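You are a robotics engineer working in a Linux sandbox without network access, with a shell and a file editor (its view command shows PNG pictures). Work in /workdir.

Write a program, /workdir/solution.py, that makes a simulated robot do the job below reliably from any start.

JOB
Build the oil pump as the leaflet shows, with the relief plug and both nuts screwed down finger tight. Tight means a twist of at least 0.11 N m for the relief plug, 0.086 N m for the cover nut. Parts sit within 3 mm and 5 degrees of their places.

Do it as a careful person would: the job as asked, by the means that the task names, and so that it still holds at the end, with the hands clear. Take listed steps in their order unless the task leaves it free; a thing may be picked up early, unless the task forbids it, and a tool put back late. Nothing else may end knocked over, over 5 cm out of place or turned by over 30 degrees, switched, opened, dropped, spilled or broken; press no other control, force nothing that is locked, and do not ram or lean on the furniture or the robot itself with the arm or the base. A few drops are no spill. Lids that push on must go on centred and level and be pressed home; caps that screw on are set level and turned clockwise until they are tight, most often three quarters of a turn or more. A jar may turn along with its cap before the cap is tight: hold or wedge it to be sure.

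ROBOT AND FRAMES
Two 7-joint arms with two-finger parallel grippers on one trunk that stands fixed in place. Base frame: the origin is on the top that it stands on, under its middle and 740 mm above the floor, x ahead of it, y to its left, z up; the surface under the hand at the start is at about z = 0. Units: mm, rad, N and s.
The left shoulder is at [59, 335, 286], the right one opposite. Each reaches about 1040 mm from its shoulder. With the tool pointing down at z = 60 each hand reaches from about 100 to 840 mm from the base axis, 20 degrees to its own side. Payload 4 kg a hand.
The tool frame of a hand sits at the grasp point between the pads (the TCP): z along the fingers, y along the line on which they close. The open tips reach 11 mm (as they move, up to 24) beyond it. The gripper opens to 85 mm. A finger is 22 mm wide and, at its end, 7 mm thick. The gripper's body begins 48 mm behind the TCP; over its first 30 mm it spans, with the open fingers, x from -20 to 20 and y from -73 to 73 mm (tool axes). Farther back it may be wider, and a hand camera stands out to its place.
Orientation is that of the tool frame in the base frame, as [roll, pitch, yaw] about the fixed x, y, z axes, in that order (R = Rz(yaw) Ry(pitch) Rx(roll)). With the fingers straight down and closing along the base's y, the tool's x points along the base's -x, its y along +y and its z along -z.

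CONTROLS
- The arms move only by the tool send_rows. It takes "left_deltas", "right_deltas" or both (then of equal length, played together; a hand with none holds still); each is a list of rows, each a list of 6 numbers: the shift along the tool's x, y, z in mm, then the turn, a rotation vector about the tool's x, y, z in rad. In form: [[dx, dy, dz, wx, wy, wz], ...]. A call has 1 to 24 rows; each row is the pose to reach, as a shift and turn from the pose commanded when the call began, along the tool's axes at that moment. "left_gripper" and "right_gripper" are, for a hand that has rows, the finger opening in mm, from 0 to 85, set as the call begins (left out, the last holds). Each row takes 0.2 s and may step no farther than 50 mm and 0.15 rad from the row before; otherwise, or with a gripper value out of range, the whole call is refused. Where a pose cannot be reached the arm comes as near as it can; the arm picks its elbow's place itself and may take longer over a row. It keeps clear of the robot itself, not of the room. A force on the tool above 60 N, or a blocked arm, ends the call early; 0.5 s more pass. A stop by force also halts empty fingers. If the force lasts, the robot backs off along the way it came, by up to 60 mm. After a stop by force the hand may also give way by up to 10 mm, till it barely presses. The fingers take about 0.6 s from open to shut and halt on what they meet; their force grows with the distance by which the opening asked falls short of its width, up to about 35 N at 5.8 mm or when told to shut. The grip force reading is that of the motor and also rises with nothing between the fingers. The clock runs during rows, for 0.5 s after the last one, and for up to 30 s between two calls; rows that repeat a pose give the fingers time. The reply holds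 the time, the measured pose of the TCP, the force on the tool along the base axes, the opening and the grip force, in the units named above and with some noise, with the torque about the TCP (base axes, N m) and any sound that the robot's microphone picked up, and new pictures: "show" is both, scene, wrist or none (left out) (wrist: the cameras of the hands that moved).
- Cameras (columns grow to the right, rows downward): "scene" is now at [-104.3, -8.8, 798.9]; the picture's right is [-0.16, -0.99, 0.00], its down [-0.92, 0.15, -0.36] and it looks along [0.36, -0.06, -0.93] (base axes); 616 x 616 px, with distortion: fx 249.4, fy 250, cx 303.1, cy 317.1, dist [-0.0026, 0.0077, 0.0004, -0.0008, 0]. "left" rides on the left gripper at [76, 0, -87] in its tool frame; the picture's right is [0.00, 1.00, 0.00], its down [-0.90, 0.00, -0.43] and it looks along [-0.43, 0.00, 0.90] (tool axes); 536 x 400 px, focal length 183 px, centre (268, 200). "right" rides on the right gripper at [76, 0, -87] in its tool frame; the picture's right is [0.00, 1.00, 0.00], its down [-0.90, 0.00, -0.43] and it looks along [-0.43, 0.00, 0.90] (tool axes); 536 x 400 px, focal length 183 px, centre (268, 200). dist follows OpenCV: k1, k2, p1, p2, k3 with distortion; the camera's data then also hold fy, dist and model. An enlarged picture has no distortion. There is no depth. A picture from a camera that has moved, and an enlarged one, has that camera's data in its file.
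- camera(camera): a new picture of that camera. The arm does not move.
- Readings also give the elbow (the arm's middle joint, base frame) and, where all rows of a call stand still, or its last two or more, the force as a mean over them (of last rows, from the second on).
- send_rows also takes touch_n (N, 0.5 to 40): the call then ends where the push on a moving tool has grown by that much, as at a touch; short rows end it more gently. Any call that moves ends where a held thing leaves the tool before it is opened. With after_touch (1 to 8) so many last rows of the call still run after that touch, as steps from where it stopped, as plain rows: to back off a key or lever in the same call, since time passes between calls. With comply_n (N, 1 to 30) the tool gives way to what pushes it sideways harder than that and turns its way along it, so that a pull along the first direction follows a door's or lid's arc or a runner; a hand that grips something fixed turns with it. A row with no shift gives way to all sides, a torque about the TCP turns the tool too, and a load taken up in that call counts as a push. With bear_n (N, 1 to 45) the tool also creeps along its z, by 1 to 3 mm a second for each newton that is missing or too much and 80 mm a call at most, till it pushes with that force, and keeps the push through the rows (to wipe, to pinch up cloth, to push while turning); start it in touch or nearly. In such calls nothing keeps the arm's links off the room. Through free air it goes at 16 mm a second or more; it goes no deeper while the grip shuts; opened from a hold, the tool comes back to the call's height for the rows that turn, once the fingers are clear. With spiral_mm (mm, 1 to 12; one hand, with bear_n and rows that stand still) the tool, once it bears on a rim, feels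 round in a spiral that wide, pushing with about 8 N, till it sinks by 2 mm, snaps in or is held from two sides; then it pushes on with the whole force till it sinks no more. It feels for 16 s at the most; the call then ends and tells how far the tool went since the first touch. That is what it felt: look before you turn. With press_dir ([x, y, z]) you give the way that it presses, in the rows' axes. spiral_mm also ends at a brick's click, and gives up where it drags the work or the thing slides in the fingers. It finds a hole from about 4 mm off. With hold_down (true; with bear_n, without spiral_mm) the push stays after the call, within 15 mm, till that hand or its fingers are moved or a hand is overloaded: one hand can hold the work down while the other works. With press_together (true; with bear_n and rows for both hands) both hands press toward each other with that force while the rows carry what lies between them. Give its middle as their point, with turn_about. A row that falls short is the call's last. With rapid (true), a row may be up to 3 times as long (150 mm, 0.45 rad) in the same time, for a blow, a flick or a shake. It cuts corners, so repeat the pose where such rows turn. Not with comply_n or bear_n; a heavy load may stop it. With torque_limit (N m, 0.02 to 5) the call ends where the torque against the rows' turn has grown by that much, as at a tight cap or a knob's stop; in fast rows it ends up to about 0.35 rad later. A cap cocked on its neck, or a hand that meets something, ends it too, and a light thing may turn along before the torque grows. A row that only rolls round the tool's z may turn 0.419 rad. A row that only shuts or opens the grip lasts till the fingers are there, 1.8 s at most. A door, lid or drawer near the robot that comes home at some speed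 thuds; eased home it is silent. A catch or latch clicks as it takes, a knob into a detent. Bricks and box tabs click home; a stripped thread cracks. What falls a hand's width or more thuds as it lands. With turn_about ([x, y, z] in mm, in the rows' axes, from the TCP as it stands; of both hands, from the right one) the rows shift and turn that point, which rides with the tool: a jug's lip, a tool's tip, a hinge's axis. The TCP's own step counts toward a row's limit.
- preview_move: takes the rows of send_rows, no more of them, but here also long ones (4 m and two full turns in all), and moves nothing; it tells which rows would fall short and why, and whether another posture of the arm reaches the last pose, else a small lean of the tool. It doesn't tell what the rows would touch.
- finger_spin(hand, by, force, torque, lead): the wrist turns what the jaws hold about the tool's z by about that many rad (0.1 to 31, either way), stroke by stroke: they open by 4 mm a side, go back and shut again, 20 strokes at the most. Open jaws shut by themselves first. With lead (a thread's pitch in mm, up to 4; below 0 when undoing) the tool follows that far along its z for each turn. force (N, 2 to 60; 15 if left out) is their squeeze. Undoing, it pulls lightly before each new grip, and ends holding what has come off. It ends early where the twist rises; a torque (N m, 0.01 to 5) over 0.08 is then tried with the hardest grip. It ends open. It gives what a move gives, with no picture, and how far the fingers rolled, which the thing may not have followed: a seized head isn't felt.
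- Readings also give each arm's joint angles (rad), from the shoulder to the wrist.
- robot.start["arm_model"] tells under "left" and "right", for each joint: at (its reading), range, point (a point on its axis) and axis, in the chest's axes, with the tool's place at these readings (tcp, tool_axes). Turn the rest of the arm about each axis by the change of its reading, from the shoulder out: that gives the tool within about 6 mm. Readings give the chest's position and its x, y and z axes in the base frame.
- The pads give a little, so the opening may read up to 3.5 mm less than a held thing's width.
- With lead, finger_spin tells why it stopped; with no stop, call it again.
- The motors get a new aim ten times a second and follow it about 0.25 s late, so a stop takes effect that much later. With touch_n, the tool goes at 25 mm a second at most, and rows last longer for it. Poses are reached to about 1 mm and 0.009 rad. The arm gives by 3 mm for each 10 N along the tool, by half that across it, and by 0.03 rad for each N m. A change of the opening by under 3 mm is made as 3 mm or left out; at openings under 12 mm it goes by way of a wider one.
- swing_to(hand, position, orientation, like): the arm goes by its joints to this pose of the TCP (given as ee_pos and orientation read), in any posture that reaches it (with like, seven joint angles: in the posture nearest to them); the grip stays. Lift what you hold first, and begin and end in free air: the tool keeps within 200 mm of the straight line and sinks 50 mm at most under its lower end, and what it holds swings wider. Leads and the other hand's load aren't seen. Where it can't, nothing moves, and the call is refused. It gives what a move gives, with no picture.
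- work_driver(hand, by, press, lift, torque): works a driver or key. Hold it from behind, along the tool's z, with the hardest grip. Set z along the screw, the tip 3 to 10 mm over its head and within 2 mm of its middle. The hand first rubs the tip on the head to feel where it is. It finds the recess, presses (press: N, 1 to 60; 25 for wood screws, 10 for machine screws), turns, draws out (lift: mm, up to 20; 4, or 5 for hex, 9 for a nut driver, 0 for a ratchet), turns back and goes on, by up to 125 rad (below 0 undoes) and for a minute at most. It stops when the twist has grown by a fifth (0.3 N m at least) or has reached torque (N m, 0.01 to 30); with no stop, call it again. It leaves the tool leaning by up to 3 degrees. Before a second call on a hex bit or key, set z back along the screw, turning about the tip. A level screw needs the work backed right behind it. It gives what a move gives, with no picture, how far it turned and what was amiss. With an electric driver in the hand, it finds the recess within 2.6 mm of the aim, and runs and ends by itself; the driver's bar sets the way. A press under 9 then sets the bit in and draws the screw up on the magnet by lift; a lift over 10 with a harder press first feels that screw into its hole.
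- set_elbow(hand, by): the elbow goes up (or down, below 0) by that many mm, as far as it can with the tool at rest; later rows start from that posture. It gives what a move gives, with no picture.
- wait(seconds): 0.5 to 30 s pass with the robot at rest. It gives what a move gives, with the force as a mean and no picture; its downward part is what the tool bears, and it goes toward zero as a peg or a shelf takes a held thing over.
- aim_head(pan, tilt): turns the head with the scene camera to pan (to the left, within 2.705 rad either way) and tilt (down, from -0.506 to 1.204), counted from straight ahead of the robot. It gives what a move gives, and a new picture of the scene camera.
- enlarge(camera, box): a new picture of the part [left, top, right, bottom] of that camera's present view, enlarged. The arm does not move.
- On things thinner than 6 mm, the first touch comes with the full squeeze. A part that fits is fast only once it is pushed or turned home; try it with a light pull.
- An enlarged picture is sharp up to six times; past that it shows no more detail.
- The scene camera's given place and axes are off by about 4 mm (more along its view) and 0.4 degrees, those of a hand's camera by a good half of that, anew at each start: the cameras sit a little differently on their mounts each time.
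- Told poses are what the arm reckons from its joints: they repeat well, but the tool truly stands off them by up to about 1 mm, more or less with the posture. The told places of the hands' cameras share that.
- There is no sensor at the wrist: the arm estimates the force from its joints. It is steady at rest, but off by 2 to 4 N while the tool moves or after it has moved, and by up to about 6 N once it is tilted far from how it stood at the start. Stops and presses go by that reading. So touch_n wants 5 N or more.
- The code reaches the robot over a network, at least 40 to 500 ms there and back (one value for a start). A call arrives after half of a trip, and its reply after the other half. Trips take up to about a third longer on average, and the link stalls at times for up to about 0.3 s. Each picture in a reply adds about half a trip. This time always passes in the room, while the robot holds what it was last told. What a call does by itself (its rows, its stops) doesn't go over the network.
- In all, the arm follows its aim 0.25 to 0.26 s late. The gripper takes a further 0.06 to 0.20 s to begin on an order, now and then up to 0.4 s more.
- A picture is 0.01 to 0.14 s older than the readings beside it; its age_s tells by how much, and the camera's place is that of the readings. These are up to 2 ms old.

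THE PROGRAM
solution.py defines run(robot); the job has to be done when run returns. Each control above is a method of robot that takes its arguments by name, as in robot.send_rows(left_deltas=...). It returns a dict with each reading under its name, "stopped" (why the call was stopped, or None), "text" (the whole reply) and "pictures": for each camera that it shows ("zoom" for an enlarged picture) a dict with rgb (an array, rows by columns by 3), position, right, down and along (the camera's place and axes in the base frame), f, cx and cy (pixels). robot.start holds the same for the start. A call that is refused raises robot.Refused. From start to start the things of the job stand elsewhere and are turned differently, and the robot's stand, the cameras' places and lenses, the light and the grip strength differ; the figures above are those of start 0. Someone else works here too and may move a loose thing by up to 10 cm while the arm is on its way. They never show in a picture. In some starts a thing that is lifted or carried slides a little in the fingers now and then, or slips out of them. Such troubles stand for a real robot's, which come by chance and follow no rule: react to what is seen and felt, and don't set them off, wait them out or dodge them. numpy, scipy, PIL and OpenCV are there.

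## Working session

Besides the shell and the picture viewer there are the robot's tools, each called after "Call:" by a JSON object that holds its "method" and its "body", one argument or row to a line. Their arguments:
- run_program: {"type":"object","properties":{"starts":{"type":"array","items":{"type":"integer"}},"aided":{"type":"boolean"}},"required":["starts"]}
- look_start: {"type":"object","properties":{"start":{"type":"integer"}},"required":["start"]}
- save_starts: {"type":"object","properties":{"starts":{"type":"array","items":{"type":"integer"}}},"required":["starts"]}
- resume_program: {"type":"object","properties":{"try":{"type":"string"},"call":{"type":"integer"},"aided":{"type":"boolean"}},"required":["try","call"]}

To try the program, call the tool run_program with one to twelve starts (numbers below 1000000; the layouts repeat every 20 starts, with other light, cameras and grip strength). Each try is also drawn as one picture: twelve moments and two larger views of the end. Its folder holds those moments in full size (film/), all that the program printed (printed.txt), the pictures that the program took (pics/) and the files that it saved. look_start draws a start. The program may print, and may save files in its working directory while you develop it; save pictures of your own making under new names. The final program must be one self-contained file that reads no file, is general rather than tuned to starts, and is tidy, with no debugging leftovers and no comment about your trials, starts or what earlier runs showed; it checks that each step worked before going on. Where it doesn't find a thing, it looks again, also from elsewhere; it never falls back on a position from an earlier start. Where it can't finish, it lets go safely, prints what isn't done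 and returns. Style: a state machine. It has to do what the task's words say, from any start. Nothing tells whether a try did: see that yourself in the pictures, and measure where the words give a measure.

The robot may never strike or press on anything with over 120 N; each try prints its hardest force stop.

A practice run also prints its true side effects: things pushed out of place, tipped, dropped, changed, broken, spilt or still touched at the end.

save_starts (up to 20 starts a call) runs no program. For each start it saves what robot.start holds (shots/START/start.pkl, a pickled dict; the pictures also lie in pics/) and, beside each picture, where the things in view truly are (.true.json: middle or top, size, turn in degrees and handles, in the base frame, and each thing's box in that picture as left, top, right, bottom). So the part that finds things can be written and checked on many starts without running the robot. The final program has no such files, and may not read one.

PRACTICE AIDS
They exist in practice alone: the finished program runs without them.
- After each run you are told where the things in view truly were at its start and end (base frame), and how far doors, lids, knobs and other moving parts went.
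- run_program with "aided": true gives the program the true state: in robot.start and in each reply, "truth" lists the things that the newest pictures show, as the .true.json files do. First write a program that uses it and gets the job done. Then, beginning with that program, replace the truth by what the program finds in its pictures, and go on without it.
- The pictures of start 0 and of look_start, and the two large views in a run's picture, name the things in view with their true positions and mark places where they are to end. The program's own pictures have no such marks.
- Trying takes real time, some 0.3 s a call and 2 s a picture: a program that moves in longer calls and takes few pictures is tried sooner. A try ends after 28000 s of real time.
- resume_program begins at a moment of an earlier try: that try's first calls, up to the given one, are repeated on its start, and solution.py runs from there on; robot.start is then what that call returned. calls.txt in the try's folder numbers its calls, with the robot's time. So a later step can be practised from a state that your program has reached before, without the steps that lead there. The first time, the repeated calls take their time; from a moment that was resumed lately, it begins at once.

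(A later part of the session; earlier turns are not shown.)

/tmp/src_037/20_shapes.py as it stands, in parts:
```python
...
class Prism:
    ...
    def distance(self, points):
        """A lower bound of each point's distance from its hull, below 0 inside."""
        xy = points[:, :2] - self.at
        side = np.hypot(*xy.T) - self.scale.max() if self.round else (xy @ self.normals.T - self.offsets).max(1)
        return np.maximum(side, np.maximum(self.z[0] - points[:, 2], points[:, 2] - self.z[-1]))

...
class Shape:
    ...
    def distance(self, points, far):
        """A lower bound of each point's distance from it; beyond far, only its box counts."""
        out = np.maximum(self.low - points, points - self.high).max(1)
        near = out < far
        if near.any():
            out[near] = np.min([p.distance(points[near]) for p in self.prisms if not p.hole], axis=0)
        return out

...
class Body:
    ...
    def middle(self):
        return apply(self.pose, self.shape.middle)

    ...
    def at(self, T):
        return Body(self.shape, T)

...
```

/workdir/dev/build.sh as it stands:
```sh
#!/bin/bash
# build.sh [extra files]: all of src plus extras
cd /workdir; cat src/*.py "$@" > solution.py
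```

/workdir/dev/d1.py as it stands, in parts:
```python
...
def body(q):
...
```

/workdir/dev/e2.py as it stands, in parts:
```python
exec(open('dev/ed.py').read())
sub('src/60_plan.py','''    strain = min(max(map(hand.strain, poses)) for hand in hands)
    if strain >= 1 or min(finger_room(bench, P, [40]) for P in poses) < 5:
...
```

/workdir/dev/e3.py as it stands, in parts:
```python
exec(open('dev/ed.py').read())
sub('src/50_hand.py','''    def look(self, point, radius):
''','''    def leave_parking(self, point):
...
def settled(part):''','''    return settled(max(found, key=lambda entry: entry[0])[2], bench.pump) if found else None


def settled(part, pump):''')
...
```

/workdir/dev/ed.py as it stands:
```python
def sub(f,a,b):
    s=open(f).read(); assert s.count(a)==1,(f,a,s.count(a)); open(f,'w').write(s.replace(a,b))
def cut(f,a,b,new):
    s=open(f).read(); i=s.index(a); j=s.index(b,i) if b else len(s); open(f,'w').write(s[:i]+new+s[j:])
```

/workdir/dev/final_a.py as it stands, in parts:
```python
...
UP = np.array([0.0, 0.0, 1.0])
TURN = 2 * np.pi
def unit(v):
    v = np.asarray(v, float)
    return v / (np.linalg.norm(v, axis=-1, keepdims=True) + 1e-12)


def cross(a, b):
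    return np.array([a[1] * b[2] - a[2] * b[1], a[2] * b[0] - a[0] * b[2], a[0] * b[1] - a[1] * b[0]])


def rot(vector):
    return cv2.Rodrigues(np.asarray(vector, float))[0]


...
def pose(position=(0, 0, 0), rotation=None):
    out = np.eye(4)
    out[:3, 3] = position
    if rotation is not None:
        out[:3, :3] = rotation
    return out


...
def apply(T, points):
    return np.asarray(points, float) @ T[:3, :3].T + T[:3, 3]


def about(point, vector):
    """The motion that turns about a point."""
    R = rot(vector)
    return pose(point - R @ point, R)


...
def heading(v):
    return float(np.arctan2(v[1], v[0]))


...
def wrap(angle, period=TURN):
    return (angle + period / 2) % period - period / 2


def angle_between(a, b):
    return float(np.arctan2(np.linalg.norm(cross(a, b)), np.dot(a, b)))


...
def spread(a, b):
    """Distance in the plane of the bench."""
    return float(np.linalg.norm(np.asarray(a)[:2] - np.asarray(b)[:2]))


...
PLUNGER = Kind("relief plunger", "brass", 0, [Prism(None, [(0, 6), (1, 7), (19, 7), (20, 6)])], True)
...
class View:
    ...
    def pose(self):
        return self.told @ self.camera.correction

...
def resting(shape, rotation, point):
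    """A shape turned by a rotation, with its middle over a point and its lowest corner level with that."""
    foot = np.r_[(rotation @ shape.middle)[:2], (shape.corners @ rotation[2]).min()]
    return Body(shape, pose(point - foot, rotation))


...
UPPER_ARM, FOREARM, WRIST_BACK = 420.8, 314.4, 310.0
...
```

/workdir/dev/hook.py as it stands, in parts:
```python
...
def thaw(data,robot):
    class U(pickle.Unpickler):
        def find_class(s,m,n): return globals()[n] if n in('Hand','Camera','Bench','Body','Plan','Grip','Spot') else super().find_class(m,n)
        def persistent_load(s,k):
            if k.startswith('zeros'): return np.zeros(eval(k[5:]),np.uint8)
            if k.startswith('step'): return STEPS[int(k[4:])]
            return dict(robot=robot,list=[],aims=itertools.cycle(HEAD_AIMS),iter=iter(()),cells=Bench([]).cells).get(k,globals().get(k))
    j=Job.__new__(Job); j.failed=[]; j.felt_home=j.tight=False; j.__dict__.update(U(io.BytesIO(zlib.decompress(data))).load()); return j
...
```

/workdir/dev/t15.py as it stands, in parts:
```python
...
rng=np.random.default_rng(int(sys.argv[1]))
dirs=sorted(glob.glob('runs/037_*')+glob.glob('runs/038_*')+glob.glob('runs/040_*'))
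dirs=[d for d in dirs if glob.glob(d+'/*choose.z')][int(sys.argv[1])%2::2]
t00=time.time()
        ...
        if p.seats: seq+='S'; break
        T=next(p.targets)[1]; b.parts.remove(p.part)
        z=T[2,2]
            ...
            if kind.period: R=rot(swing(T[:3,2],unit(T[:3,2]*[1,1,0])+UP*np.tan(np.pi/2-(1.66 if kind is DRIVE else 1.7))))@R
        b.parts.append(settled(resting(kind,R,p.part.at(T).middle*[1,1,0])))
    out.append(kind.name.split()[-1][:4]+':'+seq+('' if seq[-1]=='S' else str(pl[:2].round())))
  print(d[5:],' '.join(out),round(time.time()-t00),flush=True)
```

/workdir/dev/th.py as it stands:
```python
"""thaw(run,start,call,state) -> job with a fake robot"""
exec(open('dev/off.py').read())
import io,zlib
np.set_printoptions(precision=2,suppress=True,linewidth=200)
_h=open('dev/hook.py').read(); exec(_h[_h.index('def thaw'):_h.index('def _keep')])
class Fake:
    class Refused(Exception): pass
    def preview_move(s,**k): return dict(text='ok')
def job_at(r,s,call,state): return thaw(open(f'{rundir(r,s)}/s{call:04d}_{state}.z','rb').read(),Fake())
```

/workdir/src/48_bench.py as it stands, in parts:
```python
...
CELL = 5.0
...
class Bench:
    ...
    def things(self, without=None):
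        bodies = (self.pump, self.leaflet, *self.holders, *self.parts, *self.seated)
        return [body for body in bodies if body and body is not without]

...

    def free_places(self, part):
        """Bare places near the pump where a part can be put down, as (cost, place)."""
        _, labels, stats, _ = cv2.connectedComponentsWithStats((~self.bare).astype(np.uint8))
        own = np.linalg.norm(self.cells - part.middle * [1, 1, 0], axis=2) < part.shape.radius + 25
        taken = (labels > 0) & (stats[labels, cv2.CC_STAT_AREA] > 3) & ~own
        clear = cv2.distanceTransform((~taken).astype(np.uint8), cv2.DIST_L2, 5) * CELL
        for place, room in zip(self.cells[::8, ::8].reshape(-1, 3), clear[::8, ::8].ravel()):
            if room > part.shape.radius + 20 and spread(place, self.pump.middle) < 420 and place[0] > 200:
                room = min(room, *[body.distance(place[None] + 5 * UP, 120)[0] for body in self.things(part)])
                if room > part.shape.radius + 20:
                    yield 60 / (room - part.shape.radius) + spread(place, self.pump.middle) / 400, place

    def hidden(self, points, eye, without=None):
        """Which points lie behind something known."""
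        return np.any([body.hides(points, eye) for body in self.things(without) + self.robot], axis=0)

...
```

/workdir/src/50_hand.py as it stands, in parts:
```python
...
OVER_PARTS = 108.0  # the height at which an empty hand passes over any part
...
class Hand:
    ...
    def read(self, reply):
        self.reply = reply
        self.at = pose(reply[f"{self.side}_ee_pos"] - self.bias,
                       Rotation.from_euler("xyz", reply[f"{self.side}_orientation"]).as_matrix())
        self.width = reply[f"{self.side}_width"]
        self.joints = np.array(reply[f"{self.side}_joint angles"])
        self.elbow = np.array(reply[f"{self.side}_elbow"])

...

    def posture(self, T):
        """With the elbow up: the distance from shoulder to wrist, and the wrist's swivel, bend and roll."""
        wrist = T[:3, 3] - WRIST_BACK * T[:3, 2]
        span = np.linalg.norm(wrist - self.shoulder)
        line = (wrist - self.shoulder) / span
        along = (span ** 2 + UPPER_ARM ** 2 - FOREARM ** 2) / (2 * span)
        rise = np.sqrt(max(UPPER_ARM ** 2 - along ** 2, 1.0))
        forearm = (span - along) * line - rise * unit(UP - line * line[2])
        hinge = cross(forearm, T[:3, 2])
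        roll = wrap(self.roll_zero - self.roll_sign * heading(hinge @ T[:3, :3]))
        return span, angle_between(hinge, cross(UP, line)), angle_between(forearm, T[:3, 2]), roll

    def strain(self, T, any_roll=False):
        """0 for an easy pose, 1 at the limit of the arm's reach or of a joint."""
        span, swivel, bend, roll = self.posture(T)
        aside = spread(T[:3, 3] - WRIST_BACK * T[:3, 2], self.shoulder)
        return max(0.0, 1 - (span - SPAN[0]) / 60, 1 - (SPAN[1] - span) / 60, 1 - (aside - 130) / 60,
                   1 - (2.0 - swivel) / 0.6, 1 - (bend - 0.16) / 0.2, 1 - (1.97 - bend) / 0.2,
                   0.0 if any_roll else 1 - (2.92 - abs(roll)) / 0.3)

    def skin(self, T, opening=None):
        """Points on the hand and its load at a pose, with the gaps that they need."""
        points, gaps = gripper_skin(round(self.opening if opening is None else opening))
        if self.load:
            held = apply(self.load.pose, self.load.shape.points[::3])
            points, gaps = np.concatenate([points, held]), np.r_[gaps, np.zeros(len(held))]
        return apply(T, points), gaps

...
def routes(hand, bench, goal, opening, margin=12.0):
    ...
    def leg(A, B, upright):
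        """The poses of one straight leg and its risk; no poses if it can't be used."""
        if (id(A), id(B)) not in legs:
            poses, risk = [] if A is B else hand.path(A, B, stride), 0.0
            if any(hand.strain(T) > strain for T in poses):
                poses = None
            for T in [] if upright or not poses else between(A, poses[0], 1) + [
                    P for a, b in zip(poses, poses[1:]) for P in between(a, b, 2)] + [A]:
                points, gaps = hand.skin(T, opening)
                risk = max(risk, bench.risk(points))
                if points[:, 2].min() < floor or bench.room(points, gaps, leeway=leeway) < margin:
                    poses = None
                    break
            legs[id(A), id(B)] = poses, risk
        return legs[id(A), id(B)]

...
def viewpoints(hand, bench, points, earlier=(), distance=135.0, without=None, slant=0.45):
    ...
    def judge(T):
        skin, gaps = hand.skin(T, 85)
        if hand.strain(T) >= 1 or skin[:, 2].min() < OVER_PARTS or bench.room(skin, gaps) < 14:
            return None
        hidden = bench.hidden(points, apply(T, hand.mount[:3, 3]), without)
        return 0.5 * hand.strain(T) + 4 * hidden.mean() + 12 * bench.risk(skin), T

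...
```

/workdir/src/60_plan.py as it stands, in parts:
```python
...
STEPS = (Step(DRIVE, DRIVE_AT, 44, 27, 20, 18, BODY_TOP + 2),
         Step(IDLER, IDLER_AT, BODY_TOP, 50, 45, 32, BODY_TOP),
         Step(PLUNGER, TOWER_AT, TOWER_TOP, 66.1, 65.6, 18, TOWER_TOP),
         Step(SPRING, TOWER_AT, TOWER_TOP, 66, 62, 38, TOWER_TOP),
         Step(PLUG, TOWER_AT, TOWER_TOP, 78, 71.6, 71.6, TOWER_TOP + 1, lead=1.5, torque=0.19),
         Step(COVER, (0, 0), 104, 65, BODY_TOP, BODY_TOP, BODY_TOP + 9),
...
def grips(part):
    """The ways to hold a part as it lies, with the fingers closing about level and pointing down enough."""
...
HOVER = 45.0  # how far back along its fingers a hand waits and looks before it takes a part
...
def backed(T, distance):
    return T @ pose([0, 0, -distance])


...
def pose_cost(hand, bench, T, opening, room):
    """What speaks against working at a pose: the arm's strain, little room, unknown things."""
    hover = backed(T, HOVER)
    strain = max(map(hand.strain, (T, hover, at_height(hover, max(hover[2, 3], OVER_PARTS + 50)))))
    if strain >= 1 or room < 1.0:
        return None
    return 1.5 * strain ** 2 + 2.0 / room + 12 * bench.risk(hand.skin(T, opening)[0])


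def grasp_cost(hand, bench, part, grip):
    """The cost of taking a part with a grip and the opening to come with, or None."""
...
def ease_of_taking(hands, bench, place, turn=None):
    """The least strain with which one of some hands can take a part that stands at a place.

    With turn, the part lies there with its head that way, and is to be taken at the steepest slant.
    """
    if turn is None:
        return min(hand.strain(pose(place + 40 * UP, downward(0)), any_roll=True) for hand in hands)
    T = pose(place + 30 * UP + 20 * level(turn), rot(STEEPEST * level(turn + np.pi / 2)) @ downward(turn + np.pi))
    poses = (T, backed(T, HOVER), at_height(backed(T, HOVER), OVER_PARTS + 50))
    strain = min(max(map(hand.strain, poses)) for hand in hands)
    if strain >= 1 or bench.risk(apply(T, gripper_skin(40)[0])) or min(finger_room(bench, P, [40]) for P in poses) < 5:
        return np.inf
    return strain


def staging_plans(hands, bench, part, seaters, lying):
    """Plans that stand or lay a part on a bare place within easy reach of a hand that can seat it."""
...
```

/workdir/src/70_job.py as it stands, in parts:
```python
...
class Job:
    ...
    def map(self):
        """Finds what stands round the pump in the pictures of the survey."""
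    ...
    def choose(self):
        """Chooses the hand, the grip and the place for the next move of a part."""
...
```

```bash
cd /workdir && cat > dev/e4.py <<'E'
exec(open('dev/ed.py').read())
cut('src/50_hand.py','    def posture(self, T):','    def strain(self','''    def arm(self, T):
        """Where elbow and wrist are at a pose, with the elbow up."""
        wrist = T[:3, 3] - WRIST_BACK * T[:3, 2]
        span = np.linalg.norm(wrist - self.shoulder)
        line = (wrist - self.shoulder) / span
        along = (span ** 2 + UPPER_ARM ** 2 - FOREARM ** 2) / (2 * span)
        rise = np.sqrt(max(UPPER_ARM ** 2 - along ** 2, 1.0))
        return self.shoulder + along * line + rise * unit(UP - line * line[2]), wrist

    def posture(self, T):
        """With the elbow up: the distance from shoulder to wrist, and the wrist's swivel, bend and roll."""
        elbow, wrist = self.arm(T)
        line, forearm = wrist - self.shoulder, wrist - elbow
        hinge = cross(forearm, T[:3, 2])
        roll = wrap(self.roll_zero - self.roll_sign * heading(hinge @ T[:3, :3]))
        return np.linalg.norm(line), angle_between(hinge, cross(UP, line)), angle_between(forearm, T[:3, 2]), roll

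    def forearm_meets(self, body, T):
        """Whether the forearm may meet a tall body at a pose. The elbow may be off to either side."""
        elbow, wrist = self.arm(T)
        if not body or min(elbow[2], wrist[2]) > 2 * body.middle[2] + 100:
            return False
        elbows = [apply(about(wrist, swivel * unit(wrist - self.shoulder)), elbow) for swivel in (-0.6, 0.0, 0.6)]
        return body.distance(np.linspace(wrist, elbows, 10).reshape(-1, 3), 70).min() < 62

''')
sub('src/50_hand.py','''                if points[:, 2].min() < floor or bench.room(points, gaps, leeway=leeway) < margin:
''','''                if (points[:, 2].min() < floor or bench.room(points, gaps, leeway=leeway) < margin
                        or hand.forearm_meets(bench.leaflet, T)):
''')
sub('src/50_hand.py','''        if hand.strain(T) >= 1 or skin[:, 2].min() < OVER_PARTS or bench.room(skin, gaps) < 14:
''','''        if (hand.strain(T) >= 1 or skin[:, 2].min() < OVER_PARTS or bench.room(skin, gaps) < 14
                or hand.forearm_meets(bench.leaflet, T)):
''')
sub('src/60_plan.py','''    if strain >= 1 or room < 1.0:
''','''    if strain >= 1 or room < 1.0 or any(hand.forearm_meets(bench.leaflet, P) for P in (T, hover)):
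''')
sub('src/60_plan.py','''    strain = min(max(map(hand.strain, poses)) for hand in hands)
''','''    strain = min(max(hand.strain(P) + hand.forearm_meets(bench.leaflet, P) for P in poses) for hand in hands)
''')
cut('src/48_bench.py','    def free_places(self','    def hidden(','''    def free_places(self, part):
        """Bare places where a part can be put down, as (cost, place). They aren't behind the leaflet."""
        _, labels, stats, _ = cv2.connectedComponentsWithStats((~self.bare).astype(np.uint8))
        own = np.linalg.norm(self.cells - part.middle * [1, 1, 0], axis=2) < part.shape.radius + 25
        taken = (labels > 0) & (stats[labels, cv2.CC_STAT_AREA] > 3) & ~own
        clear = cv2.distanceTransform((~taken).astype(np.uint8), cv2.DIST_L2, 5) * CELL
        pump, radius = self.pump.middle, part.shape.radius
        for place, room in zip(self.cells[::8, ::8].reshape(-1, 3), clear[::8, ::8].ravel()):
            if room < radius + 20 or spread(place, pump) > 420 or place[0] <= 200:
                continue
            room = min(room, *[body.distance(place[None] + 5 * UP, 120)[0] for body in self.things(part)])
            if room > radius + 20 and not (self.leaflet and self.leaflet.distance(np.linspace(place, pump)).min() < 30):
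                yield 60 / (room - radius) + (spread(place, pump) + spread(place, part.middle)) / 400, place

''')
sub('dev/t15.py','settled(resting(kind,R,p.part.at(T).middle*[1,1,0]))','settled(resting(kind,R,p.part.at(T).middle*[1,1,0]),b.pump)')
sub('dev/t15.py',"glob.glob('runs/037_*')+glob.glob('runs/038_*')+glob.glob('runs/040_*')","glob.glob('runs/051_*')+glob.glob('runs/047_*')")
sub('dev/t15.py',"        T=next(p.targets)[1]; b","        T=next(p.targets)[1]; D.append(spread(T[:3,3],p.part.middle)); b")
sub('dev/t15.py',"  out=[]\n","  out=[]; D=[]\n")
sub('dev/t15.py',"round(time.time()-t00),","round(time.time()-t00),'carry',int(np.mean(D)),int(max(D)),")
sub('dev/t15.py',"[int(sys.argv[1])%2::2]","[::-1][int(sys.argv[1])%2::2]")
E
cat dev/ed.py; python dev/e4.py && dev/build.sh && awk 'length>120' src/*.py; grep -n "def middle\|self.middle" src/20_shapes.py; (timeout 560 python dev/t15.py 0 > /tmp/a0.txt 2>&1 &  timeout 560 python dev/t15.py 1 > /tmp/a1.txt 2>&1; wait); cat /tmp/a0.txt /tmp/a1.txt
```

```text
def sub(f,a,b):
    s=open(f).read(); assert s.count(a)==1,(f,a,s.count(a)); open(f,'w').write(s.replace(a,b))
def cut(f,a,b,new):
    s=open(f).read(); i=s.index(a); j=s.index(b,i) if b else len(s); open(f,'w').write(s[:i]+new+s[j:])
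117:        self.middle = (self.low + self.high) / 2
118:        self.radius = float(np.linalg.norm(self.corners - self.middle, axis=1).max())
162:    def middle(self):
051_start218 plun:luS plun:luS plun:luS spri:uS plug:luS plug:luS nut:luS nut:uS gear:lS 60 carry 155 488
051_start214 plun:luS plun:luS plun:luS spri:luS plug:luS plug:luS nut:luS nut:uS gear:S 102 carry 136 314
051_start211 plun:luS plun:luS plun:luS spri:uS plug:luS plug:uS nut:luS nut:luS gear:lS 137 carry 137 413
051_start209 plun:lllllll[357. 446.] plun:lllllll[329. 210.] plun:luS spri:uS plug:luS plug:uS nut:X[325. 397.] nut:uS gear:lS 184 carry 145 646
051_start203 plun:luS plun:luS plun:uS spri:uS plug:luS plug:luS nut:luS nut:uS gear:lS 225 carry 129 371
047_start179 plun:luS plun:luS plun:uS spri:uS plug:luS plug:uS nut:luS nut:uS gear:lS 271 carry 160 338
047_start176 plun:luS plun:uS plun:luS spri:luS plug:luS plug:luS nut:luS nut:uS gear:lS 319 carry 193 471
047_start169 plun:luS plun:luS plun:luS spri:uS plug:luS plug:luS nut:X[407. 433.] nut:X[353. 197.] gear:uS 370 carry 152 334
047_start167 plun:luS plun:luS plun:luS spri:uS plug:luS plug:uS nut:luS nut:uS gear:uS 417 carry 247 547
047_start165 plun:uS plun:uS plun:luS spri:uS plug:luS plug:luS nut:luS nut:uS gear:S 454 carry 110 423
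047_start161 plun:luS plun:luS plun:luS spri:luS plug:luS plug:luS nut:luS nut:luS gear:lS 506 carry 134 503
051_start216 plun:X[134. 363.] plun:luS plun:luS spri:uS plug:luS plug:luS nut:luS nut:uS gear:X[136. 296.] 34 carry 141 369
051_start213 plun:luS plun:luS plun:luS spri:uS plug:luS plug:uS nut:luS nut:luS gear:S 76 carry 107 478
051_start210 plun:luS plun:luS plun:luS spri:uS plug:luS plug:luS nut:luS nut:uS gear:lS 125 carry 143 581
051_start206 plun:X[358. 144.] plun:X[272.  20.] plun:X[361. 146.] spri:uS plug:X[270.   6.] plug:luS nut:X[459. 262.] nut:X[294. 363.] gear:uS 181 carry 66 98
051_start202 plun:luS plun:luS plun:luS spri:uS plug:luS plug:uS nut:luS nut:uS gear:X[564.   6.] 217 carry 145 620
047_start177 plun:luS plun:uS plun:X[ 400. -128.] spri:uS plug:luS plug:luS nut:X[191.  18.] nut:uS gear:uS 273 carry 207 528
047_start175 plun:luS plun:uS plun:luS spri:uS plug:X[451. 103.] plug:luS nut:luS nut:uS gear:lS 321 carry 122 287
047_start168 plun:X[572.  79.] plun:luS plun:luS spri:uS plug:luS plug:luS nut:luS nut:uS gear:lS 370 carry 167 573
047_start166 plun:luS plun:luS plun:luS spri:uS plug:luS plug:X[272. -74.] nut:X[321. 300.] nut:uS gear:S 421 carry 231 626
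047_start164 plun:X[ 374. -122.] plun:X[ 405. -152.] plun:lluS spri:uS plug:luS plug:uS nut:luS nut:uS gear:uS 467 carry 151 372
047_start160 plun:luS plun:luS plun:luS spri:uS plug:luS plug:uS nut:luS nut:uS gear:S 505 carry 242 677
```

```bash
cd /workdir && dev/build.sh && cat > dev/t18.py <<'E'
exec(open('dev/th.py').read())
import glob
for d,pl in (('runs/051_start206',(358,144)),('runs/051_start209',(357,446))):
    j=thaw(open(sorted(glob.glob(d+'/*choose.z'))[2],'rb').read(),Fake()); b=j.bench
    j.steps=list(STEPS[2:]); b.parts=[p for p in b.parts if p.shape is not PLUNGER]
    part=settled(resting(PLUNGER,rot(UP*1.0)@rot([0,np.pi/2,0]),np.r_[pl,0.]),b.pump); b.parts.append(part)
    print(d,'pump',b.pump.middle,'leaflet',b.leaflet.middle,'unknown',b.unknown.mean())
    P=sorted(((c+3*ease_of_taking(j.hands,b,p),tuple(p)) for c,p in b.free_places(part)))
    print(len(P))
    for c,p in P[:22]:
        print(round(c,2),np.array(p[:2]),' '.join('%.1f'%e if e<9 else ' - ' for e in [ease_of_taking(j.hands,b,np.array(p),t*TURN/12) for t in range(12)]))
    if '209' in d:
        j.note_trouble=lambda t:None
        for k in range(3):
            j.choose(); p=j.plan; j.hand=p.hand; T=next(p.targets)[1]; b.parts.remove(p.part); q=settled(resting(PLUNGER,T[:3,:3],p.part.at(T).middle*[1,1,0]),b.pump); b.parts.append(q)
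            print(p.hand.side,q.middle,q.axis,ease_of_taking(j.hands,b,q.middle*[1,1,0],heading(T[:3,2])))
            rk=[(h,0.) for h in j.hands]
            print([ (round(c,1),pp.hand.side) for c,pp in itertools.islice(staging_plans(rk,b,q,j.hands,False),3)])
            for g in grips(q):
                G=q.pose@g.tool
                if G[2,2]>-0.55 and G[2,0]>0 and abs(g.cost-2.45)<0.01: print('    ',G[:3,3],[(round(h.strain(G),2),round(h.strain(backed(G,HOVER)),2),h.forearm_meets(b.leaflet,G),h.forearm_meets(b.leaflet,backed(G,HOVER)),grasp_cost(h,b,q,g)) for h in j.hands])
E
python dev/t18.py | cut -c1-220 | sed 's/np.float64//g; s/np.False_/False/g; s/np.True_/True/g'
```

```text
runs/051_start206 pump [218.59 130.62  39.5 ] leaflet [429.   -86.49 132.5 ] unknown 0.649630372467408
50
2.06 [540. 240.]  -   -   -   -   -   -   -   -   -   -   -   - 
2.06 [540. 280.]  -   -   -   -   -   -   -   -   -   -   -   - 
2.14 [500. 280.]  -   -   -   -   -   -   -   -   -   -   -   - 
2.18 [540. 320.]  -   -   -   -   -   -   -   -   -   -   -   - 
2.24 [500. 320.]  -   -   -   -   -   -   -   -   -   -   -   - 
2.3 [540. 360.]  -   -   -   -  1.0  -   -   -   -   -   -   - 
2.36 [500. 240.]  -   -   -   -   -   -   -   -   -   -   -   - 
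2.38 [500. 360.]  -   -   -   -   -   -   -   -   -   -   -   - 
2.45 [500. 400.]  -   -   -   -   -   -   -   -   -   -   -   - 
2.47 [380. 480.]  -   -   -   -   -   -   -   -   -   -   -   - 
2.5 [540. 200.]  -   -   -   -   -   -   -   -   -   -   -   - 
2.51 [420. 480.]  -   -   -   -   -   -   -   -   -   -   -   - 
2.54 [540. 400.]  -   -   -   -   -   -   -   -   -   -   -   - 
2.58 [580. 240.]  -   -   -   -   -   -  0.1  -   -   -   -   - 
2.59 [460. 440.]  -   -   -   -   -   -   -   -   -   -   -   - 
2.66 [580. 280.]  -   -   -   -   -   -  0.2  -   -   -   -   - 
2.69 [500. 200.]  -   -   -   -   -   -   -   -   -   -   -   - 
2.73 [340. 520.]  -   -   -   -   -   -   -   -   -   -   -   - 
2.73 [500. 440.]  -   -   -   -   -   -   -   -   -   -   -   - 
2.76 [580. 320.]  -   -   -   -  0.9  -  0.9  -   -   -   -   - 
2.78 [420. 440.]  -   -   -   -   -   -   -   -   -   -   -   - 
2.78 [380. 440.]  -   -   -   -   -   -   -   -   -   -   -   - 
runs/051_start209 pump [219.   230.51  39.5 ] leaflet [497.42 118.45 132.5 ] unknown 0.6698023624213487
35
2.07 [500. 480.]  -   -   -   -  0.5  -   -  0.9  -   -   -   - 
2.12 [460. 440.]  -   -   -  0.4  -   -   -   -   -   -   -   - 
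2.14 [500. 520.]  -   -   -   -   -   -   -   -   -   -   -   - 
2.43 [220. 640.]  -   -   -   -   -   -   -   -   -   -   -   - 
2.45 [460. 560.]  -   -   -   -   -   -   -   -   -   -   -   - 
2.65 [460. 480.]  -   -   -   -   -   -   -   -   -   -   -   - 
2.68 [460. 520.]  -   -   -   -   -   -   -   -   -   -   -   - 
2.9 [260. 640.]  -   -   -   -   -   -   -   -   -   -   -   - 
3.18 [340.  40.]  -   -   -   -   -   -   -   -   -   -   -   - 
3.29 [220. 600.]  -   -   -   -   -   -   -   -   -   -   -   - 
3.35 [ 220. -160.]  -   -   -   -   -   -  0.3  -   -   -   -   - 
3.37 [300.  40.]  -   -   -   -   -   -   -   -   -   -   -   - 
3.43 [340.   0.]  -   -   -   -   -   -   -   -   -   -   -   - 
3.48 [ 340. -160.]  -   -   -   -   -   -  0.3  -   -   -   -   - 
3.55 [ 260. -160.]  -   -   -   -   -   -  0.3  -   -   -   -   - 
3.56 [300.   0.]  -   -   -   -   -   -   -   -   -   -   -   - 
3.61 [ 300. -160.]  -   -   -   -   -   -  0.3  -   -   -   -   - 
3.67 [300. 640.]  -   -   -   -   -   -   -   -   -   -   -   - 
3.7 [340. -40.]  -   -   -   -   -   -   -   -   -   -   -   - 
3.76 [300.  80.]  -   -   -   -   -   -   -   -   -   -   -   - 
3.77 [340.  80.]  -   -   -   -   -   -   -   -   -   -   -   - 
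3.84 [420. 440.]  -   -   -   -   -   -   -   -   -   -   -   - 
left [460. 440.   7.] [0. 1. 0.] 0.3795350764397245
[((20.0), 'left')]
     [460.   462.12  23.52] [((0.39), (0.23), False, False, ((1.7911433364654707), 28.0)), ((8.2), (8.78), False, False, None)]
     [460.   418.88  23.52] [((0.98), (0.77), True, False, None), (0.66, 0.76, True, False, None)]
left [500. 480.   7.] [-0.5   0.87  0.  ] 0.485076951745975
[((20.2), 'left')]
     [488.94 499.16  23.52] [((0.49), (0.32), False, False, ((1.931468111304854), 28.0)), ((7.69), (8.11), False, False, None)]
     [510.56 461.71  23.52] [((0.07), 0.0, True, True, None), ((2.79), (2.61), True, True, None)]
left [460. 440.   7.] [0. 1. 0.] 0.3795350764397245
[((20.0), 'left')]
     [460.   462.12  23.52] [((0.39), (0.23), False, False, ((1.7911433364654707), 28.0)), ((8.2), (8.78), False, False, None)]
     [460.   418.88  23.52] [((0.98), (0.77), True, False, None), (0.66, 0.76, True, False, None)]
```

```bash
cd /workdir && wc -l src/*.py && cat src/60_plan.py
```

```text
    17 src/00_head.py
    91 src/10_geom.py
   203 src/20_shapes.py
    65 src/25_things.py
   156 src/30_view.py
   125 src/35_fit.py
    68 src/40_find.py
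   118 src/42_parts.py
    55 src/45_gripper.py
    92 src/48_bench.py
   331 src/50_hand.py
   347 src/60_plan.py
    46 src/65_close.py
   519 src/70_job.py
  2233 total
# ----------------------------------------------------------------------------- the steps of the job

@dataclass(frozen=True)
class Step:
    """A part and its seat. The heights are those of the part's foot."""
    kind: Kind
    at: tuple  # in the pump's frame
    entry: float  # where it first fits something closely
    inside: float  # under this it is past all that can catch it
    let_go: float  # the fingers have to follow it this far
    home: float
    rim: float  # the level that the finger tips have to stay over
    lead: float = 0.0  # the pitch of its thread
    torque: float = 0.0  # the twist that it is tightened with, in N m

    @property
    def hover(self):
        """Where it is lined up."""
        return max(self.entry, BODY_TOP) + 7

    def entered(self, part, pump):
        """Whether a part sits in the mouth of its seat or deeper."""
        foot = apply(inverse(pump.pose), part.pose[:3, 3])
        return spread(foot, self.at) < 2 and self.home - 2 < foot[2] < self.entry + 1


STEPS = (Step(DRIVE, DRIVE_AT, 44, 27, 20, 18, BODY_TOP + 2),
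         Step(IDLER, IDLER_AT, BODY_TOP, 50, 45, 32, BODY_TOP),
         Step(PLUNGER, TOWER_AT, TOWER_TOP, 66.1, 65.6, 18, TOWER_TOP),
         Step(SPRING, TOWER_AT, TOWER_TOP, 66, 62, 38, TOWER_TOP),
         Step(PLUG, TOWER_AT, TOWER_TOP, 78, 71.6, 71.6, TOWER_TOP + 1, lead=1.5, torque=0.19),
         Step(COVER, (0, 0), 104, 65, BODY_TOP, BODY_TOP, BODY_TOP + 9),
         *[Step(NUT, at, STUD_TOP, 72, 65, 65, 66.7, lead=1.25, torque=0.15) for at in STUDS_AT])


def seat_poses(step, bench):
    """The poses that a part may have when it is home."""
    turns = np.arange(24) * TURN / 24
    if step.kind is COVER:
        turns = [0.0]
    elif step.kind is IDLER:
        drive = next(part for part in bench.seated if part.shape is DRIVE)
        turns = PITCH * (np.arange(10) + 0.5) - heading((inverse(bench.pump.pose) @ drive.pose)[:3, 0])
    return [bench.pump.pose @ pose([*step.at, step.home], rot(UP * turn)) for turn in turns]


# ----------------------------------------------------------------------------- grips

@dataclass(frozen=True)
class Handle:
    """A stretch of a part's axis where the pads can hold it, closing from count directions."""
    low: float
    high: float
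    width: float
    count: int
    first: float = 0.0
    at: tuple = (0, 0)
    firm: bool = True


HANDLES = {DRIVE: [Handle(40, 72, 12, 24)],
           IDLER: [Handle(0, 25, 38.4, 10, PITCH / 2)],
           PLUNGER: [Handle(1, 20, 14, 24)],
           SPRING: [Handle(0, 32, 13, 24)],
           PLUG: [Handle(8.7, 19.5, 22, 6, TURN / 12), Handle(8.7, 19.5, 25.4, 6, firm=False),
                  Handle(0, 8.7, 16, 12, firm=False)],
           COVER: [Handle(8, 28, 26, 24, at=DRIVE_AT)],
           NUT: [Handle(1.7, 12, 13.1, 6, TURN / 12), Handle(0, 12, 16.8, 12, firm=False)]}
RIGHTS_ITSELF = {NUT: 0.62, PLUG: 0.18, IDLER: 0.2}  # the tilt from which a part that is let go comes to stand
FALLS_OVER = {NUT: 0.53, PLUG: 0.3}  # how far beyond level it may be turned head down, and still come to lie
STEEPEST = 1.06  # the most that the tool leans from the vertical


@dataclass(eq=False)
class Grip:
    tool: np.ndarray  # the tool's pose in the part's frame
    width: float
    cost: float
    axial: bool  # on the part's axis and on its flats, as is needed to screw it in

    @cached_property
    def corners(self):
        """The corners of the finger tips in the part's frame."""
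        return apply(self.tool, np.c_[rectangle(PAD_HALF, self.width / 2 + 7), np.full(4, tip_reach(self.width))])


@lru_cache(maxsize=None)
def pad_places(handle, lean):
    """Where the middle of a handle may lie on the pads, as (aside, depth, cost). Much of it should be covered."""
    along = np.linspace(-0.5, 0.5, 61) * (handle.high - handle.low)
    places = []
    for aside, depth in itertools.product(np.arange(-4, 5) * 3.5, np.arange(-7, 16.1, 1.5)):
        x, z = aside - along * np.sin(lean), depth + along * np.cos(lean)
        on_pad = (abs(x) < PAD_HALF - 1.5) & (z > 1.0) & (z < PAD_LENGTH - 2)
        covered = np.ptp(along) * on_pad.mean()
        if covered > 4.2 and z[on_pad].mean() > 2.5 and (handle.width < 30 or not aside):
            shallow = 1.5 * np.exp(-z[on_pad].mean() / 3)
            places.append((aside, depth, 8 / min(covered, 16) + shallow + 0.5 * abs(np.sin(lean)) + abs(aside) / 12))
    return places


def grips(part):
    """The ways to hold a part as it lies, with the fingers closing about level and pointing down enough."""
    up, lowest = part.pose[2, :3], part.lowest - part.pose[2, 3]
    for handle in HANDLES[part.shape]:
        middle = np.r_[handle.at, (handle.low + handle.high) / 2]
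        turns = handle.first + np.arange(handle.count) * TURN / handle.count
        slopes = [abs(level(turn) @ up) for turn in turns]
        for (turn, slope), lean in itertools.product(zip(turns, slopes), np.arange(-11, 13) * TURN / 24):
            axes = rot(level(turn) * -lean) @ downward(turn + np.pi / 2)
            if slope > (0.45 if abs(up[2]) > 0.87 else min(slopes) + 0.1) or axes[:, 2] @ up > -np.cos(STEEPEST):
                continue
            for aside, depth, cost in pad_places(handle, lean):
                place = middle - axes @ [aside, 0, tip_reach(handle.width) - depth]
                grip = Grip(pose(place, axes), handle.width, cost + 0.3 * (not handle.firm),
                            handle.firm and not lean and not aside)
                if (grip.corners @ up).min() > lowest + 1.2:
                    yield grip


# ----------------------------------------------------------------------------- planning one move of a part

HOVER = 45.0  # how far back along its fingers a hand waits and looks before it takes a part
RELEASE = 8.0  # how much the fingers open to let go


@dataclass(eq=False)
class Plan:
    """A hand takes a part with a grip and brings it to a target: its seat, or a better place on the bench."""
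    hand: Hand
    part: Body
    grip: Grip
    opening: float
    targets: Iterator  # of (cost, pose), the best first
    seats: bool

    @property
    def grasp(self):
        return self.part.pose @ self.grip.tool


def backed(T, distance):
    return T @ pose([0, 0, -distance])


def finger_room(bench, T, openings, without=None):
    """The least room round an empty hand at a pose with some openings."""
    skins = [gripper_skin(round(opening)) for opening in openings]
    return min(bench.room(apply(T, points), gaps, without) for points, gaps in skins)


def pose_cost(hand, bench, T, opening, room):
    """What speaks against working at a pose: the arm's strain, little room, unknown things."""
    hover = backed(T, HOVER)
    strain = max(map(hand.strain, (T, hover, at_height(hover, max(hover[2, 3], OVER_PARTS + 50)))))
    if strain >= 1 or room < 1.0 or any(hand.forearm_meets(bench.leaflet, P) for P in (T, hover)):
        return None
    return 1.5 * strain ** 2 + 2.0 / room + 12 * bench.risk(hand.skin(T, opening)[0])


def grasp_cost(hand, bench, part, grip):
    """The cost of taking a part with a grip and the opening to come with, or None."""
    T = part.pose @ grip.tool
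    pads = lattice((PAD_HALF, 0, 12), 2) + UP * (tip_reach(grip.width) - 11)
    faces = np.concatenate([pads + [0, side * (grip.width / 2 + 1), 0] for side in (-1, 1)])
    if hand.strain(T) >= 1 or part.shape.contains(apply(grip.tool, faces)).any():
        return None
    options = []
    for slack in (7.0, 4.5, 2.5):
        opening = grip.width + 2 * slack
        room = finger_room(bench, T, (opening, grip.width), part)
        if room >= 1.0:
            points, gaps = hand.skin(T, opening)
            room = min(room, 2 * (part.distance(points) - gaps).min(),
                       *[finger_room(bench, backed(T, back), [opening], part) for back in (15, HOVER)])
            cost = pose_cost(hand, bench, T, opening, room)
            if cost is not None:
                options.append((cost + 3.0 / slack, opening))
                if room > 4:
                    break
    if not options:
        return None
    cost, opening = min(options)
    eye = apply(backed(T, HOVER), hand.mount[:3, 3])
    return cost + bench.hidden(apply(part.pose, part.shape.points[::12]), eye, part).mean(), opening


def good_targets(hand, bench, part, grip, targets):
    """Of some (cost, target, pose when let go) for a part in a grip, yields (cost, target) for the usable ones."""
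    roll = hand.posture(part.pose @ grip.tool)[3]
    opening = grip.width + RELEASE

    def judge(option):
        target, T = option
        room = min(finger_room(bench, T, (opening, grip.width), part),
                   finger_room(bench, backed(T, HOVER), [opening], part))
        cost = pose_cost(hand, bench, T, opening, room)
        return None if cost is None else (cost, target)

    options = [(cost + hand.strain(T) ** 2 + 0.1 * abs(hand.posture(T)[3] - roll), (target, T))
               for cost, target, letting_go in targets for T in [letting_go @ grip.tool] if hand.strain(T) < 1]
    return cheapest_first(options, judge, 3)


def plans(hands, bench, part, seats, usable, targets):
    """Plans for a part, the best first. usable gives a further cost for a grip or None, targets the places to try."""
    costs = [(grip.cost + cost, grip) for grip in grips(part) for cost in [usable(grip)] if cost is not None]
    points = [apply(part.pose @ grip.tool, finger_tips(grip.width)) for _, grip in costs]
    rooms = bench.distances(np.concatenate(points), part, 5.0).reshape(len(costs), -1).min(1) if costs else []
    options = [(cost + 2 * (1 + part.pose[2, :3] @ grip.tool[:3, 2]) + rank, (hand, grip))
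               for (cost, grip), room in zip(costs, rooms) if room >= 1.0 for hand, rank in hands]

    def judge(option):
        hand, grip = option
        grasp = grasp_cost(hand, bench, part, grip)
        places = grasp and good_targets(hand, bench, part, grip, targets(hand, grip))
        first = places and next(places, None)
        if not first:
            return None
        return grasp[0] + first[0], Plan(hand, part, grip, grasp[1], itertools.chain([first], places), seats)

    return cheapest_first(options, judge)


def turning_room(hand, bench, T):
    """How far a hand can turn a screw from a pose, till its wrist is at its end or its camera at the robot's body."""
    turns = np.arange(0, 4.6, 0.1)
    camera = apply(T, np.c_[CAMERA_AT[0] * np.c_[np.cos(turns), np.sin(turns)], np.full(len(turns), CAMERA_AT[2])])
    blocked = np.min([body.distance(camera, 100) for body in bench.robot], axis=0) < 75
    return min(2.92 - hand.roll_sign * hand.posture(T)[3], turns[-1], *turns[blocked])


def seating_plans(hands, bench, part, step):
    """Plans that bring a part straight to its seat."""
    homes = [(0.0, home, at_height(home, step.let_go)) for home in seat_poses(step, bench)]

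    def usable(grip):
        lean = np.arccos(np.clip(-grip.tool[2, 2], -1, 1))
        if lean > 0.8 or step.lead and not grip.axial or grip.corners[:, 2].min() + step.let_go < step.rim + 1.0:
            return None
        return 1.5 * lean

    def targets(hand, grip):
        """For a thread, those that leave the wrist the most room to turn."""
        rooms = [turning_room(hand, bench, T @ grip.tool) if step.lead else 0.0 for _, _, T in homes]
        return [entry for entry, room in zip(homes, rooms) if room > max(rooms) - 0.6]

    return plans(hands, bench, part, True, usable, targets)


def ease_of_taking(hands, bench, place, turn=None):
    """The least strain with which one of some hands can take a part that stands at a place.

    With turn, the part lies there with its head that way, and is to be taken at the steepest slant.
    """
    if turn is None:
        return min(hand.strain(pose(place + 40 * UP, downward(0)), any_roll=True) for hand in hands)
    T = pose(place + 30 * UP + 20 * level(turn), rot(STEEPEST * level(turn + np.pi / 2)) @ downward(turn + np.pi))
    poses = (T, backed(T, HOVER), at_height(backed(T, HOVER), OVER_PARTS + 50))
    strain = min(max(hand.strain(P) + hand.forearm_meets(bench.leaflet, P) for P in poses) for hand in hands)
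    if strain >= 1 or bench.risk(apply(T, gripper_skin(40)[0])) or min(finger_room(bench, P, [40]) for P in poses) < 5:
        return np.inf
    return strain


def staging_plans(hands, bench, part, seaters, lying):
    """Plans that stand or lay a part on a bare place within easy reach of a hand that can seat it."""
    kind = part.shape
    ease = lru_cache(maxsize=None)(lambda place, turn=None: ease_of_taking(seaters, bench, np.array(place), turn))
    places = sorted((cost + 3 * ease(tuple(place)), tuple(place)) for cost, place in bench.free_places(part))

    def leaned(grip):
        """The cost of letting go of the part, and its rotation then if the fingers close along y."""
        axes = grip.tool[:3, :3]
        lean = np.arctan2(axes[2, 0], -axes[2, 2])
        lean = wrap(lean, np.pi) if kind.two_ended else lean
        for daring in np.linspace(0, 1, 4):
            tilt = np.pi / 2 + daring * FALLS_OVER.get(kind, 0.0) if lying else daring * RIGHTS_ITSELF.get(kind, 0.0)
            tool_lean = lean - np.sign(lean) * tilt
            rotation = downward(0) @ rot([0, tool_lean, 0]) @ axes.T
            clear = (grip.corners @ rotation[2]).min() - (kind.corners @ rotation[2]).min()
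            if abs(tool_lean) < STEEPEST and clear > 1.2 and (abs(lean) > 0.5 or not lying):
                return 2 * (1 - np.cos(tool_lean)) + 0.5 * daring, rotation
        return None, None

    def targets(hand, grip):
        rotation = leaned(grip)[1]
        for cost, place in [entry for entry in places if 200 < spread(entry[1], hand.shoulder) < 680][:6]:
            for turn in yaws(12):
                T = resting(kind, turn @ rotation, np.array(place)).pose
                later = ease(place, round(heading(T[:3, 2]), 2)) if lying else ease(place)
                as_it_lies = lying and spread(place, part.middle) < 50 and abs(T[:3, 2] @ part.axis) > 0.9
                if later < 0.9 and not as_it_lies:
                    yield cost + 3 * later ** 2, T, T

    return plans(hands, bench, part, False, lambda grip: leaned(grip)[0], targets)


def plans_for(hands, seaters, bench, part, step):
    """Plans for the next move of a part, as (cost, plan): to its seat if that is easy, else to a better place."""
    def source(least, later, planner, *arguments):
        """Plans cost at least so much, so they aren't worked out while there are cheaper ones."""
        yield least, None
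        for cost, plan in itertools.islice(planner(*arguments), 300):
            yield cost + later, plan

    sources = (source(0.0, 0.0, seating_plans, [entry for entry in hands if entry[0] in seaters], bench, part, step),
               source(6.5, 2.5, staging_plans, hands, bench, part, seaters, False),
               source(15.0, 11.0, staging_plans, hands, bench, part, seaters, True))
    if step.lead and step.entered(part, bench.pump):  # it may have to be turned
        sources = sources[:1]
    return (entry for entry in heapq.merge(*sources, key=lambda entry: entry[0]) if entry[1])


def drags(hands, bench, part):
    """Ways to draw a cornered part into the open with the edge of the shut finger tips, the best first.

    Each is (cost, (hand, the tool's pose on top of the part, the way to go)).
    """
    corners = apply(part.pose, part.shape.corners)
    foot, top = (np.r_[part.middle[:2], z] for z in (corners[:, 2].min(), corners[:, 2].max()))
    upper = corners[corners[:, 2] > part.middle[2]]
    options = []
    for turn, length in itertools.product(np.arange(24) * TURN / 24, (20, 35)):
        way = length * level(turn)
        if min(bench.distances(upper + s * way, part).min() for s in (0.25, 0.5, 1)) < 0.5:
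            continue
        room = bench.distances(np.array([top + way + 25 * UP]), part)[0]
        falls = bench.distances(np.array([foot + way + 8 * level(turn) - 2 * UP]), part)[0] > 0
        for lean, aside, ahead, side in itertools.product((0.3, 0.5, 0.7), (-8, -4, 0, 4, 8), (0, 3), (-1, 1)):
            axes = rot(lean * level(turn + np.pi / 2)) @ downward(turn + side * np.pi / 2)
            T = pose(top + ahead * level(turn) - axes @ [aside, 7 * side, tip_reach(0)], axes)
            cost = 100 / max(room, 1) + 2 * falls + lean + abs(aside) / 6 + ahead / 6
            options += [(cost, (hand, T, way)) for hand in hands]

    def judge(option):
        hand, T, way = option
        costs = []
        for P in (T, backed(T, 20), shifted(T, way / 2), shifted(T, way)):
            costs.append(pose_cost(hand, bench, P, 0, finger_room(bench, P, [0], part)))
            if costs[-1] is None:
                return None
        return max(costs), option

    return cheapest_first(options, judge)
```

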